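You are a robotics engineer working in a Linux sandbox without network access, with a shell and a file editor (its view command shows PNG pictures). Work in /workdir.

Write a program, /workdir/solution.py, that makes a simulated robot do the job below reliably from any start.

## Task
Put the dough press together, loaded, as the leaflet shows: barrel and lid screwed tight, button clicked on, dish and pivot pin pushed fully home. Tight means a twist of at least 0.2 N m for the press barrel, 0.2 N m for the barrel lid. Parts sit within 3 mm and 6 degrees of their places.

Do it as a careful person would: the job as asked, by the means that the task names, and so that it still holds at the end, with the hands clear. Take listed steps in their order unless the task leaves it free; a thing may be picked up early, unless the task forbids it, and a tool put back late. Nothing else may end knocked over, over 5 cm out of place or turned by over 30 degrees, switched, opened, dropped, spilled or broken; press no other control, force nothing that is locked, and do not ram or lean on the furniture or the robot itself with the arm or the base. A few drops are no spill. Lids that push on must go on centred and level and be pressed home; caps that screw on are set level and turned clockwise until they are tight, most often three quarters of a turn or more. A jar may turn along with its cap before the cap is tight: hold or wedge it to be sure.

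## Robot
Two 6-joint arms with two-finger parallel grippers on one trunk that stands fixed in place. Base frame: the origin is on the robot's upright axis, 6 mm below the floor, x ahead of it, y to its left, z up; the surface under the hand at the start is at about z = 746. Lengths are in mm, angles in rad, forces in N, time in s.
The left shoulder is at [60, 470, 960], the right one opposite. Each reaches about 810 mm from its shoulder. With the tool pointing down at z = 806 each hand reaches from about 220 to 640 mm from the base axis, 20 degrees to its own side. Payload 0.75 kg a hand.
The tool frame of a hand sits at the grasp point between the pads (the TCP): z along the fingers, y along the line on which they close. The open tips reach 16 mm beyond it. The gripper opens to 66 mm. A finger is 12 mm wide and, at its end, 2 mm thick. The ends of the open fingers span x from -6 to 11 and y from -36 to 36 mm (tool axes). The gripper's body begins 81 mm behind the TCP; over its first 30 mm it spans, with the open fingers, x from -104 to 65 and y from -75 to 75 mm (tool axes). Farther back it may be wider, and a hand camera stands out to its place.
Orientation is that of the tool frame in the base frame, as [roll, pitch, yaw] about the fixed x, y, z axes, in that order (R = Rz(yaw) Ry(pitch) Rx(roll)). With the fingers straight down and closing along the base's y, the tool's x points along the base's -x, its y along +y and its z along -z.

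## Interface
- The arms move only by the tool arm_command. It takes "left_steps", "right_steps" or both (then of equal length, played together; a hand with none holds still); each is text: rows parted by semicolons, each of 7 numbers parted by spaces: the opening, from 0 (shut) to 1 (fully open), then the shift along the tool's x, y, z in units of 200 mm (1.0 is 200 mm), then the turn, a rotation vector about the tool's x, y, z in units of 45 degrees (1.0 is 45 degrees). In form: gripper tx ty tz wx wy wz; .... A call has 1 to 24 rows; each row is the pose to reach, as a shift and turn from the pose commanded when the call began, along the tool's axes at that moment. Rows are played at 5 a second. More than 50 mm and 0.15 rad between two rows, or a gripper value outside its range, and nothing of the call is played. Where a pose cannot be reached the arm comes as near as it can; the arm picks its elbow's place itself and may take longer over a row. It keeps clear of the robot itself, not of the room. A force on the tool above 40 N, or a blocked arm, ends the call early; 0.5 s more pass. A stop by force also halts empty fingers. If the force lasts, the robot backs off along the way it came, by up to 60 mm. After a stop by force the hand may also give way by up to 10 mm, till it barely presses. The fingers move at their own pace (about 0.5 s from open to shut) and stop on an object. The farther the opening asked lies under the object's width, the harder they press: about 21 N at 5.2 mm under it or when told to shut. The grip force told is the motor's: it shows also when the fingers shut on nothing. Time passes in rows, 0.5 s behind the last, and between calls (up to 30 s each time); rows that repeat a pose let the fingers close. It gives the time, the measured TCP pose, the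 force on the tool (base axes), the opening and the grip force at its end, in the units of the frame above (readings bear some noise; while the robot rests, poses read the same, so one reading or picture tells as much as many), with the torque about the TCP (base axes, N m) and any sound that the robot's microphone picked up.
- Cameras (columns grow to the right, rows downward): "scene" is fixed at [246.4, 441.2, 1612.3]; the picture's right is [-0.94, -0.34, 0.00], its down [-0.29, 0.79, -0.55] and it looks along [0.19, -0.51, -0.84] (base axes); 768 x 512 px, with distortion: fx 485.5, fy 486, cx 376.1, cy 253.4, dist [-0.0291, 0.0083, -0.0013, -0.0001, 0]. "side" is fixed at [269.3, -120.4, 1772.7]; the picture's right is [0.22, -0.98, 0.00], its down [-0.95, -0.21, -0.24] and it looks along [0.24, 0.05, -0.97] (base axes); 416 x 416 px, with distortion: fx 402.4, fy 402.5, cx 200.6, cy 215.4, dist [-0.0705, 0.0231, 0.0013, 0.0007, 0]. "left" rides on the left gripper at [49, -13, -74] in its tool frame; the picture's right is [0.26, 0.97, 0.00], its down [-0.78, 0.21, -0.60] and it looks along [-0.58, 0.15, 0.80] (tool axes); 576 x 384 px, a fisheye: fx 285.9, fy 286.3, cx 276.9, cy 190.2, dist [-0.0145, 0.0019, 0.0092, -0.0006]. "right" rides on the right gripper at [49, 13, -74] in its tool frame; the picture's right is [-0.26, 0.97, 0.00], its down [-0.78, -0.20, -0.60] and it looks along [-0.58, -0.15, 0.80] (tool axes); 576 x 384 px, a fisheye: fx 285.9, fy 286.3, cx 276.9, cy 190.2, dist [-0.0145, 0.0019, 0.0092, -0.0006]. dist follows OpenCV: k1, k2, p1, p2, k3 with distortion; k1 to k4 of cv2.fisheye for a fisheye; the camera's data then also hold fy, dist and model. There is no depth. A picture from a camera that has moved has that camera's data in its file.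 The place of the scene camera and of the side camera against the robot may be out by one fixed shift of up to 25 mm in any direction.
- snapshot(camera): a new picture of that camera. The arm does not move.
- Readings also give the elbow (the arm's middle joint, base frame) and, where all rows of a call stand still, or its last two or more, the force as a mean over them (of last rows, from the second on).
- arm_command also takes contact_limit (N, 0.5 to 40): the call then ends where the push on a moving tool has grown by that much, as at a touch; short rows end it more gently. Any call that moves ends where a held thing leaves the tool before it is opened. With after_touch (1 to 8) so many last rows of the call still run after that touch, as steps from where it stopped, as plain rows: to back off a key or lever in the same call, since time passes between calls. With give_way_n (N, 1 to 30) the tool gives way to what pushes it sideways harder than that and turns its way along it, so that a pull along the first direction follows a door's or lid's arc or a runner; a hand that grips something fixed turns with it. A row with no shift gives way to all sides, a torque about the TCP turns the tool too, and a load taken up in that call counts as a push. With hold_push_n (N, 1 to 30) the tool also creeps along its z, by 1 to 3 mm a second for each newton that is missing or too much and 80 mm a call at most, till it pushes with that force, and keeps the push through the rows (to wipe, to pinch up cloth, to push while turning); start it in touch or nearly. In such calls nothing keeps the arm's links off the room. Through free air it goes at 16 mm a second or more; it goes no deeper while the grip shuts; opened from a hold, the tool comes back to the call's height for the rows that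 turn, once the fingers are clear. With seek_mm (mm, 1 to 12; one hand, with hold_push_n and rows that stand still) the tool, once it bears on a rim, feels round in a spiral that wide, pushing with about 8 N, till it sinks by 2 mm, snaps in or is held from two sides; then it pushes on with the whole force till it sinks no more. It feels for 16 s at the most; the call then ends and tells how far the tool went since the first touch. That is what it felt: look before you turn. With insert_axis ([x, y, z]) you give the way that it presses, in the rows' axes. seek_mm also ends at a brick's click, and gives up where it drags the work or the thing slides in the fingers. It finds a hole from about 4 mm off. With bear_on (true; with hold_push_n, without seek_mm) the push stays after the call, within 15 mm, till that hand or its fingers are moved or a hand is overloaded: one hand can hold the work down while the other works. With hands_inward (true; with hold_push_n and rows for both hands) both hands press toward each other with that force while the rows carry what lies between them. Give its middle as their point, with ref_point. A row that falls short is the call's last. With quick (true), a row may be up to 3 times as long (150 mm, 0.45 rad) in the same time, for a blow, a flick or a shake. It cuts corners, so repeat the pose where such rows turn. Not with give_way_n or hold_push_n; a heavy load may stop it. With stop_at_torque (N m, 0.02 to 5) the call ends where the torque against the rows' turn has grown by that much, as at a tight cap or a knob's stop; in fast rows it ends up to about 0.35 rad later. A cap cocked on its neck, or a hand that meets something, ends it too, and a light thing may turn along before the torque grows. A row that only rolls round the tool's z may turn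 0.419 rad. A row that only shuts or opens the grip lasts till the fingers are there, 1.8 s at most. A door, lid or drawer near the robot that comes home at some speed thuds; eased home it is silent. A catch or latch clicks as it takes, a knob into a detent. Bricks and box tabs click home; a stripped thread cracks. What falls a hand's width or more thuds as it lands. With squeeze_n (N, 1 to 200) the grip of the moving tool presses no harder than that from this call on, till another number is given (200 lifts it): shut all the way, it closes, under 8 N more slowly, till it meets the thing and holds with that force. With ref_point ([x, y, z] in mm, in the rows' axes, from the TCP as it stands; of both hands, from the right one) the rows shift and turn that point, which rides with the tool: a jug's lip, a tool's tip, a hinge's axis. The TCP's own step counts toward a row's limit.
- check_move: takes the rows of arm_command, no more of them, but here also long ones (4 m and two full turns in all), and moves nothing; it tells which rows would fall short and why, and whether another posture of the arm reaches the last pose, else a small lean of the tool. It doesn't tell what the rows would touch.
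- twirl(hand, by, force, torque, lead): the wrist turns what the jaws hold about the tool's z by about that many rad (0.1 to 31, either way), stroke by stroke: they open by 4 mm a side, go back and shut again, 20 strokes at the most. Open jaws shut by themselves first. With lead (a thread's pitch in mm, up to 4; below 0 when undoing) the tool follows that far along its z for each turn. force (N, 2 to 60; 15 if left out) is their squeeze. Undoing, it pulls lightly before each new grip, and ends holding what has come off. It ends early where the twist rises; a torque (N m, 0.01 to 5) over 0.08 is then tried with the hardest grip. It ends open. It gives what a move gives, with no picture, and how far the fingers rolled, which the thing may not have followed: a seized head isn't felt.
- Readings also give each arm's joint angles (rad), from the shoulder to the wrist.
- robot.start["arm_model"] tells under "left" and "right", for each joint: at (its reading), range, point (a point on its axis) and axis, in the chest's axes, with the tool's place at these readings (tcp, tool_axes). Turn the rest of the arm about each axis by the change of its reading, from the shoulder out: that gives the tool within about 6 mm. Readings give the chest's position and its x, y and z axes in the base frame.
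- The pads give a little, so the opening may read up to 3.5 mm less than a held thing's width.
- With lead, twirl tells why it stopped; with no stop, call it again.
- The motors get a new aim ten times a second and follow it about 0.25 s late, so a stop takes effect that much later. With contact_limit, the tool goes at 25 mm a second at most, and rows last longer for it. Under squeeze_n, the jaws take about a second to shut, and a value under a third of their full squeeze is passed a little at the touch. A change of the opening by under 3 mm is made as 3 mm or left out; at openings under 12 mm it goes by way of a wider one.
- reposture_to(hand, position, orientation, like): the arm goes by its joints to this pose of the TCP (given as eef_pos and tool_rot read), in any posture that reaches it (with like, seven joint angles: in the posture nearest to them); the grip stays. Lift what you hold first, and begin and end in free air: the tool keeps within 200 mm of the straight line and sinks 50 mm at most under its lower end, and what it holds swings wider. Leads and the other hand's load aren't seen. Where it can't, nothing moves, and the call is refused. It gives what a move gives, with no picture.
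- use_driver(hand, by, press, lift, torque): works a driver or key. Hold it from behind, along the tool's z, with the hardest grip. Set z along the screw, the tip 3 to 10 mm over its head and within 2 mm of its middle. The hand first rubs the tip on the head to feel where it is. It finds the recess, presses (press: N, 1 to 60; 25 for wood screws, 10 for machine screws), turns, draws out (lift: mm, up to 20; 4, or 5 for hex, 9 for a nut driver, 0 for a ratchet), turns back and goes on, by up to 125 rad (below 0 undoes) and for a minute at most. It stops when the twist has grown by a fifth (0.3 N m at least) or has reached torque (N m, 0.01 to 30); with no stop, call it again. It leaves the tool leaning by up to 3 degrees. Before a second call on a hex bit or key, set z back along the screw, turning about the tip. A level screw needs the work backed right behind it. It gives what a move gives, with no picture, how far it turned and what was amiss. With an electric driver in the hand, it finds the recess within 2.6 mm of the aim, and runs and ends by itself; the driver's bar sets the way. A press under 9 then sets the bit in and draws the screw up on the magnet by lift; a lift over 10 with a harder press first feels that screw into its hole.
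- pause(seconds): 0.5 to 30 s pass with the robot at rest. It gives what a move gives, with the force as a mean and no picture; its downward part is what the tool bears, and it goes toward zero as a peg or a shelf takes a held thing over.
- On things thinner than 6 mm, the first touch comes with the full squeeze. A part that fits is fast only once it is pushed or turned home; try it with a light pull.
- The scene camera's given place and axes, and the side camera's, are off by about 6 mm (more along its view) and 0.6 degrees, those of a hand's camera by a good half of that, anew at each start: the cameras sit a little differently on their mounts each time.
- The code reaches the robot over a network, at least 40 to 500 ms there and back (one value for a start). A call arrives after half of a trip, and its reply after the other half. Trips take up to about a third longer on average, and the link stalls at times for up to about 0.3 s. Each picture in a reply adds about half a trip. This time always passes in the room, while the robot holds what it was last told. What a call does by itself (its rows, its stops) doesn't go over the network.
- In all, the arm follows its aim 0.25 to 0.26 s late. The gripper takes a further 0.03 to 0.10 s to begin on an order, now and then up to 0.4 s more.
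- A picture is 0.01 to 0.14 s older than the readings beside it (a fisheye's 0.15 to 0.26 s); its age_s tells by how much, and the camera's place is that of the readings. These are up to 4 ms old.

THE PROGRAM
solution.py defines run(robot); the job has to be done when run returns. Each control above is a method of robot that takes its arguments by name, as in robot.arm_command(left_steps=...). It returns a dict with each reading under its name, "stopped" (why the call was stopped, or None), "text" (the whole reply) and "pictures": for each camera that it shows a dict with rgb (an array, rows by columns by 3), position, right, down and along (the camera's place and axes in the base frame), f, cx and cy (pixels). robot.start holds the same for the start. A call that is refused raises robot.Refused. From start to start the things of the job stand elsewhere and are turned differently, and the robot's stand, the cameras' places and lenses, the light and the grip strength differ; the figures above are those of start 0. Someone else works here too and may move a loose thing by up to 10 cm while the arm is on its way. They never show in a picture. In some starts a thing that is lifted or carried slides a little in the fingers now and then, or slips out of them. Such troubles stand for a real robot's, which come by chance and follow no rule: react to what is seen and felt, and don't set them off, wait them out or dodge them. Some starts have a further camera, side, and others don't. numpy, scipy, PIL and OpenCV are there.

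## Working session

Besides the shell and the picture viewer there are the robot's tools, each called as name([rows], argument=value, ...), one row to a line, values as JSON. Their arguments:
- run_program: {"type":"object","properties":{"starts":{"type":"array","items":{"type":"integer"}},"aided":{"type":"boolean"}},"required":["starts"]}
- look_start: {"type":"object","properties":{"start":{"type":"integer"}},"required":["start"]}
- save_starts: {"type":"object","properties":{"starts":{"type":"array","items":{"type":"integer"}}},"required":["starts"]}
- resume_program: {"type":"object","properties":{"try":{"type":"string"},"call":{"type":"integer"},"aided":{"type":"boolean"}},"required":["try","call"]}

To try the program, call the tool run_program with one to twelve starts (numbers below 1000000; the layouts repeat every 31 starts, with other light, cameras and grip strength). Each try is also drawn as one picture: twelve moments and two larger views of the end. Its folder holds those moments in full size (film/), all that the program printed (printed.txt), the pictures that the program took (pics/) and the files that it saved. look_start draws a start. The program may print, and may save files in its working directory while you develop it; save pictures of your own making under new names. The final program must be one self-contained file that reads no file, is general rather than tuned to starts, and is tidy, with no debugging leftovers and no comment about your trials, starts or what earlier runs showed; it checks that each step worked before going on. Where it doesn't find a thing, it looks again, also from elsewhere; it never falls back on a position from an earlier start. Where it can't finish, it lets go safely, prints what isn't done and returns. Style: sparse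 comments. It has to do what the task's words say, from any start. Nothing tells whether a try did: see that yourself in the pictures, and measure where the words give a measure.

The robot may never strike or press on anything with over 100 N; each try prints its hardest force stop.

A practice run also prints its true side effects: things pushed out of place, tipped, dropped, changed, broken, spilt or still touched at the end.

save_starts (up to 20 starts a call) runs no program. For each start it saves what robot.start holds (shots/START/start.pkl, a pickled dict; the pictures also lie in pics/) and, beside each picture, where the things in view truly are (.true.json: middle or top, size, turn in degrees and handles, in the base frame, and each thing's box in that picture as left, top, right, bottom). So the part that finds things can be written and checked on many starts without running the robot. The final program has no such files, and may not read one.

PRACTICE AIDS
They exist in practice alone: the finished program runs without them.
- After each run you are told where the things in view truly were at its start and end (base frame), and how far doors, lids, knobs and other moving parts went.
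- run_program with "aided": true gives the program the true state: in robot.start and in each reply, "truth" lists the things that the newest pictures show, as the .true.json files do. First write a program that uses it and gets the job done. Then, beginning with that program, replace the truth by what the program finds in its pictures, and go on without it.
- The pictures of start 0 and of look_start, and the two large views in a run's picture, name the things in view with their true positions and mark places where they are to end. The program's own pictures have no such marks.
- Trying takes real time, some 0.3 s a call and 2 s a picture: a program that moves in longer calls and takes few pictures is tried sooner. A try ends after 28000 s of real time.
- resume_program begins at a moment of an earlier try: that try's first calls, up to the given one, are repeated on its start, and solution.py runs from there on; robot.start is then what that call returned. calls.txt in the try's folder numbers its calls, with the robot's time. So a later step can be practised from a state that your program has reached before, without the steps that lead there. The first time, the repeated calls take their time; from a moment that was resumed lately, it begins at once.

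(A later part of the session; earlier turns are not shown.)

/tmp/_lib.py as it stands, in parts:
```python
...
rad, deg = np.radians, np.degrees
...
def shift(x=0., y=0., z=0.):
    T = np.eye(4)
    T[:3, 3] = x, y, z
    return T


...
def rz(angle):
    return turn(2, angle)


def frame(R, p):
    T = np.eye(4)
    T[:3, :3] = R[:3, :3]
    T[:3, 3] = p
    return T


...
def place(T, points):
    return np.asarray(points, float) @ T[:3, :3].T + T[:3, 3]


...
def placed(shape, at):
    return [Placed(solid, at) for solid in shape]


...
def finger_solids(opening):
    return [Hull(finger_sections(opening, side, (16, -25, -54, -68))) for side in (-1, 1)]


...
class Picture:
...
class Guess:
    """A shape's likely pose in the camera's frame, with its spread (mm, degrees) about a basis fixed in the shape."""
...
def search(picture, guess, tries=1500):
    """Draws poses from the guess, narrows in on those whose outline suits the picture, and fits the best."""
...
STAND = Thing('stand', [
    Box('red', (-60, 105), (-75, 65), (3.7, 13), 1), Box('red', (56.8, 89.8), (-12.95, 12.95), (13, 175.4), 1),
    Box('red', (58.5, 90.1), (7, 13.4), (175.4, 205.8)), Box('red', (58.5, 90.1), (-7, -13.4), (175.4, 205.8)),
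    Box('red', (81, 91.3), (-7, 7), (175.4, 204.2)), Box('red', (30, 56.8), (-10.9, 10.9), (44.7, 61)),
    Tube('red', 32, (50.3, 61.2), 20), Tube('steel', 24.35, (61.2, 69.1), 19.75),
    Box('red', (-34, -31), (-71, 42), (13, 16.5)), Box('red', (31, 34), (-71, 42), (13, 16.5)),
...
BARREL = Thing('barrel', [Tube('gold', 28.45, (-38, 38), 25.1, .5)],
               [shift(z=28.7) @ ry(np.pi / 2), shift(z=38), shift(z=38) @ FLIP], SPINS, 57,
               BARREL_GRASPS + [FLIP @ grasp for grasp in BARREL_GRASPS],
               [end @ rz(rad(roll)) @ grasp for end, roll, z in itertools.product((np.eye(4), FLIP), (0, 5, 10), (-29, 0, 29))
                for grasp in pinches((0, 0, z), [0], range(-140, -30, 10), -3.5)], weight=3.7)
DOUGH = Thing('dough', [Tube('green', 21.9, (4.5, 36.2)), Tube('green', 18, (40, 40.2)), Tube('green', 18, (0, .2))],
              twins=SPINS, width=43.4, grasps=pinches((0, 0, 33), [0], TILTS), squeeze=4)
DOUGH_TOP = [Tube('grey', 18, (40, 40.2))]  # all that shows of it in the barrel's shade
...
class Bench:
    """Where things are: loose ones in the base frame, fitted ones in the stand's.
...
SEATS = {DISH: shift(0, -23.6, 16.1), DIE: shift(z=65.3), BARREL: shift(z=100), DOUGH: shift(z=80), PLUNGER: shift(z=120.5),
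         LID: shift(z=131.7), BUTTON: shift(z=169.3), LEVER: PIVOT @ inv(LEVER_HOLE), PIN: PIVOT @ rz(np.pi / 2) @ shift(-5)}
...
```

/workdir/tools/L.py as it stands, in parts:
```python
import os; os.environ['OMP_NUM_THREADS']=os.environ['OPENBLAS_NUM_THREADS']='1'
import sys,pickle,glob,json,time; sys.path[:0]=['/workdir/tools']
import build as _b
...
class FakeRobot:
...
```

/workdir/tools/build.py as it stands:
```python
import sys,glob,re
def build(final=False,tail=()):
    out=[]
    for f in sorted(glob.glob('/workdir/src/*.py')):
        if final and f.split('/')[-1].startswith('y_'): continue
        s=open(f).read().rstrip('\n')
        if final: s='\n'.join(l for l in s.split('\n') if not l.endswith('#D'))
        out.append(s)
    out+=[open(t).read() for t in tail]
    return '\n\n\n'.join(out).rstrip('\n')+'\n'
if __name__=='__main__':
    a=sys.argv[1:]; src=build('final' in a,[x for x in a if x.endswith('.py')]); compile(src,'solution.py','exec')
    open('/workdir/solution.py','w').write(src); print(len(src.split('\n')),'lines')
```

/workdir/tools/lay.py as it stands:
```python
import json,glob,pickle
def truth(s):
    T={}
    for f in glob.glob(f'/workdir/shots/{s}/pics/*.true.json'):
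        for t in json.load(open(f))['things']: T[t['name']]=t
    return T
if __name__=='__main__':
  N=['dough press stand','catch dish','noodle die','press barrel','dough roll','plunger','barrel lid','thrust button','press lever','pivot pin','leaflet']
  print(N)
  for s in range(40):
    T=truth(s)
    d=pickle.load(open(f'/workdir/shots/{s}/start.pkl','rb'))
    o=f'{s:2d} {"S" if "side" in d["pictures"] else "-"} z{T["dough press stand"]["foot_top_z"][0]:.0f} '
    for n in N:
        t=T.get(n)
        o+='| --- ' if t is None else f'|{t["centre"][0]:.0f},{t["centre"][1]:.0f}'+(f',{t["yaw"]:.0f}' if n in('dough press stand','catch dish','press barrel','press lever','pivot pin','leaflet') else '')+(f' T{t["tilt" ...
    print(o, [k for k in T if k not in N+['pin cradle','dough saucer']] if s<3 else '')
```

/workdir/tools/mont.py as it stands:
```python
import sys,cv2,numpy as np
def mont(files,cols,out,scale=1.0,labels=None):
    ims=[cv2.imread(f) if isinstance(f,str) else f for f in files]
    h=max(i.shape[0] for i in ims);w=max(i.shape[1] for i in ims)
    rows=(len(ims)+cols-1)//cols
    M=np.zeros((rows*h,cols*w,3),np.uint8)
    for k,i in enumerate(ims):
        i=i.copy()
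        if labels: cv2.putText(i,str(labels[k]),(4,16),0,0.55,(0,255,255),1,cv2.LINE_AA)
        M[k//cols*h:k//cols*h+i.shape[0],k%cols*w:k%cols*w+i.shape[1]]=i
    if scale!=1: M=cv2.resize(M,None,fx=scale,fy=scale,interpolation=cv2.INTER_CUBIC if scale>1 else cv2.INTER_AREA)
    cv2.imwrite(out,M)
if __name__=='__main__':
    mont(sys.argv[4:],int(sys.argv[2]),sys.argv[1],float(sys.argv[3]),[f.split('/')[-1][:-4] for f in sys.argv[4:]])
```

View /workdir/v/m.png

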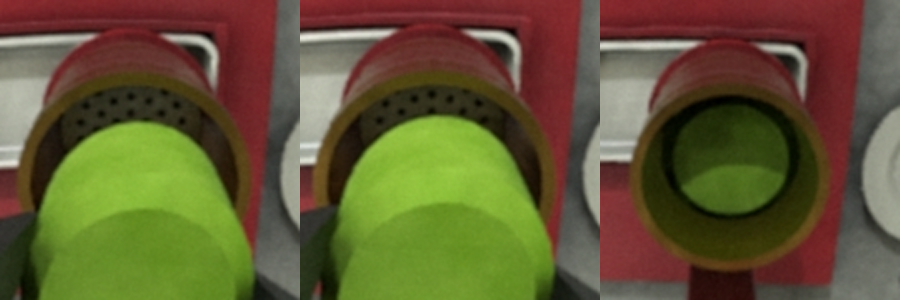

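```bash
cd /workdir; cat > dev/x.py <<'E'
import sys; sys.path.insert(0,'/workdir/tools')
from L import *
def load(f):
    d=json.load(open(f[:-3]+'json')); d['rgb']=cv2.imread(f)[:,:,::-1].copy(); return Picture(d)
S=shift(404,96,845-103)@rz(rad(-35))@shift(-22.5,5); seat=SEATS[DOUGH]
for n in (539,551):
    p=load(f'/workdir/runs/087_start182/pics/{n}_left.png'); hand=[(finger_solids(66.),inv(Bench(FakeRobot(0)).left.mount))]
    st=search(p,Guess(STAND.shape+placed(BARREL.shape,SEATS[BARREL]),inv(p.pose)@S,(15,15,15,4,4,5),shift(20,0,60),hand))
    f=search(p,Guess(DOUGH_TOP,st.pose@seat,(2,2,1.5,.5,.5,.1),frame(seat.T,DOUGH.middle),hand)); print(n,round(st.score,2),round(f.score,2),place(inv(st.pose)@f.pose-seat,DOUGH.middle))
I=[]
for s,ns in ((181,range(206,219)),(185,range(345,362))):
    for f in sorted(sum((glob.glob(f'/workdir/runs/087_start{s}/pics/{n}_*t.png') for n in ns),[]))[-3:]:
        im=cv2.resize(cv2.imread(f)[::-1,::-1],None,fx=.7,fy=.7); cv2.putText(im,f'{s} {f.split("/")[-1]}',(5,16),0,.55,(0,255,255),2); I.append(im)
mont(I,3,'/workdir/v/n.png')
E
python3 dev/x.py
```

```text
539 0.54 0.24 [3.15 0.98 0.43]
551 0.78 1.0 [-0.72  0.72  0.21]
```

View /workdir/v/n.png

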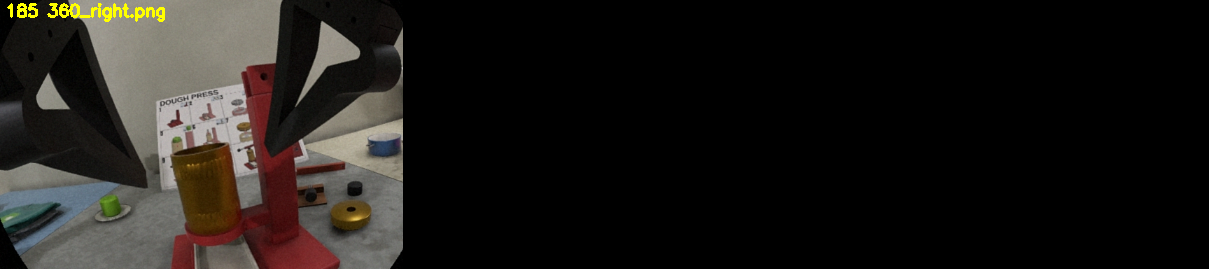

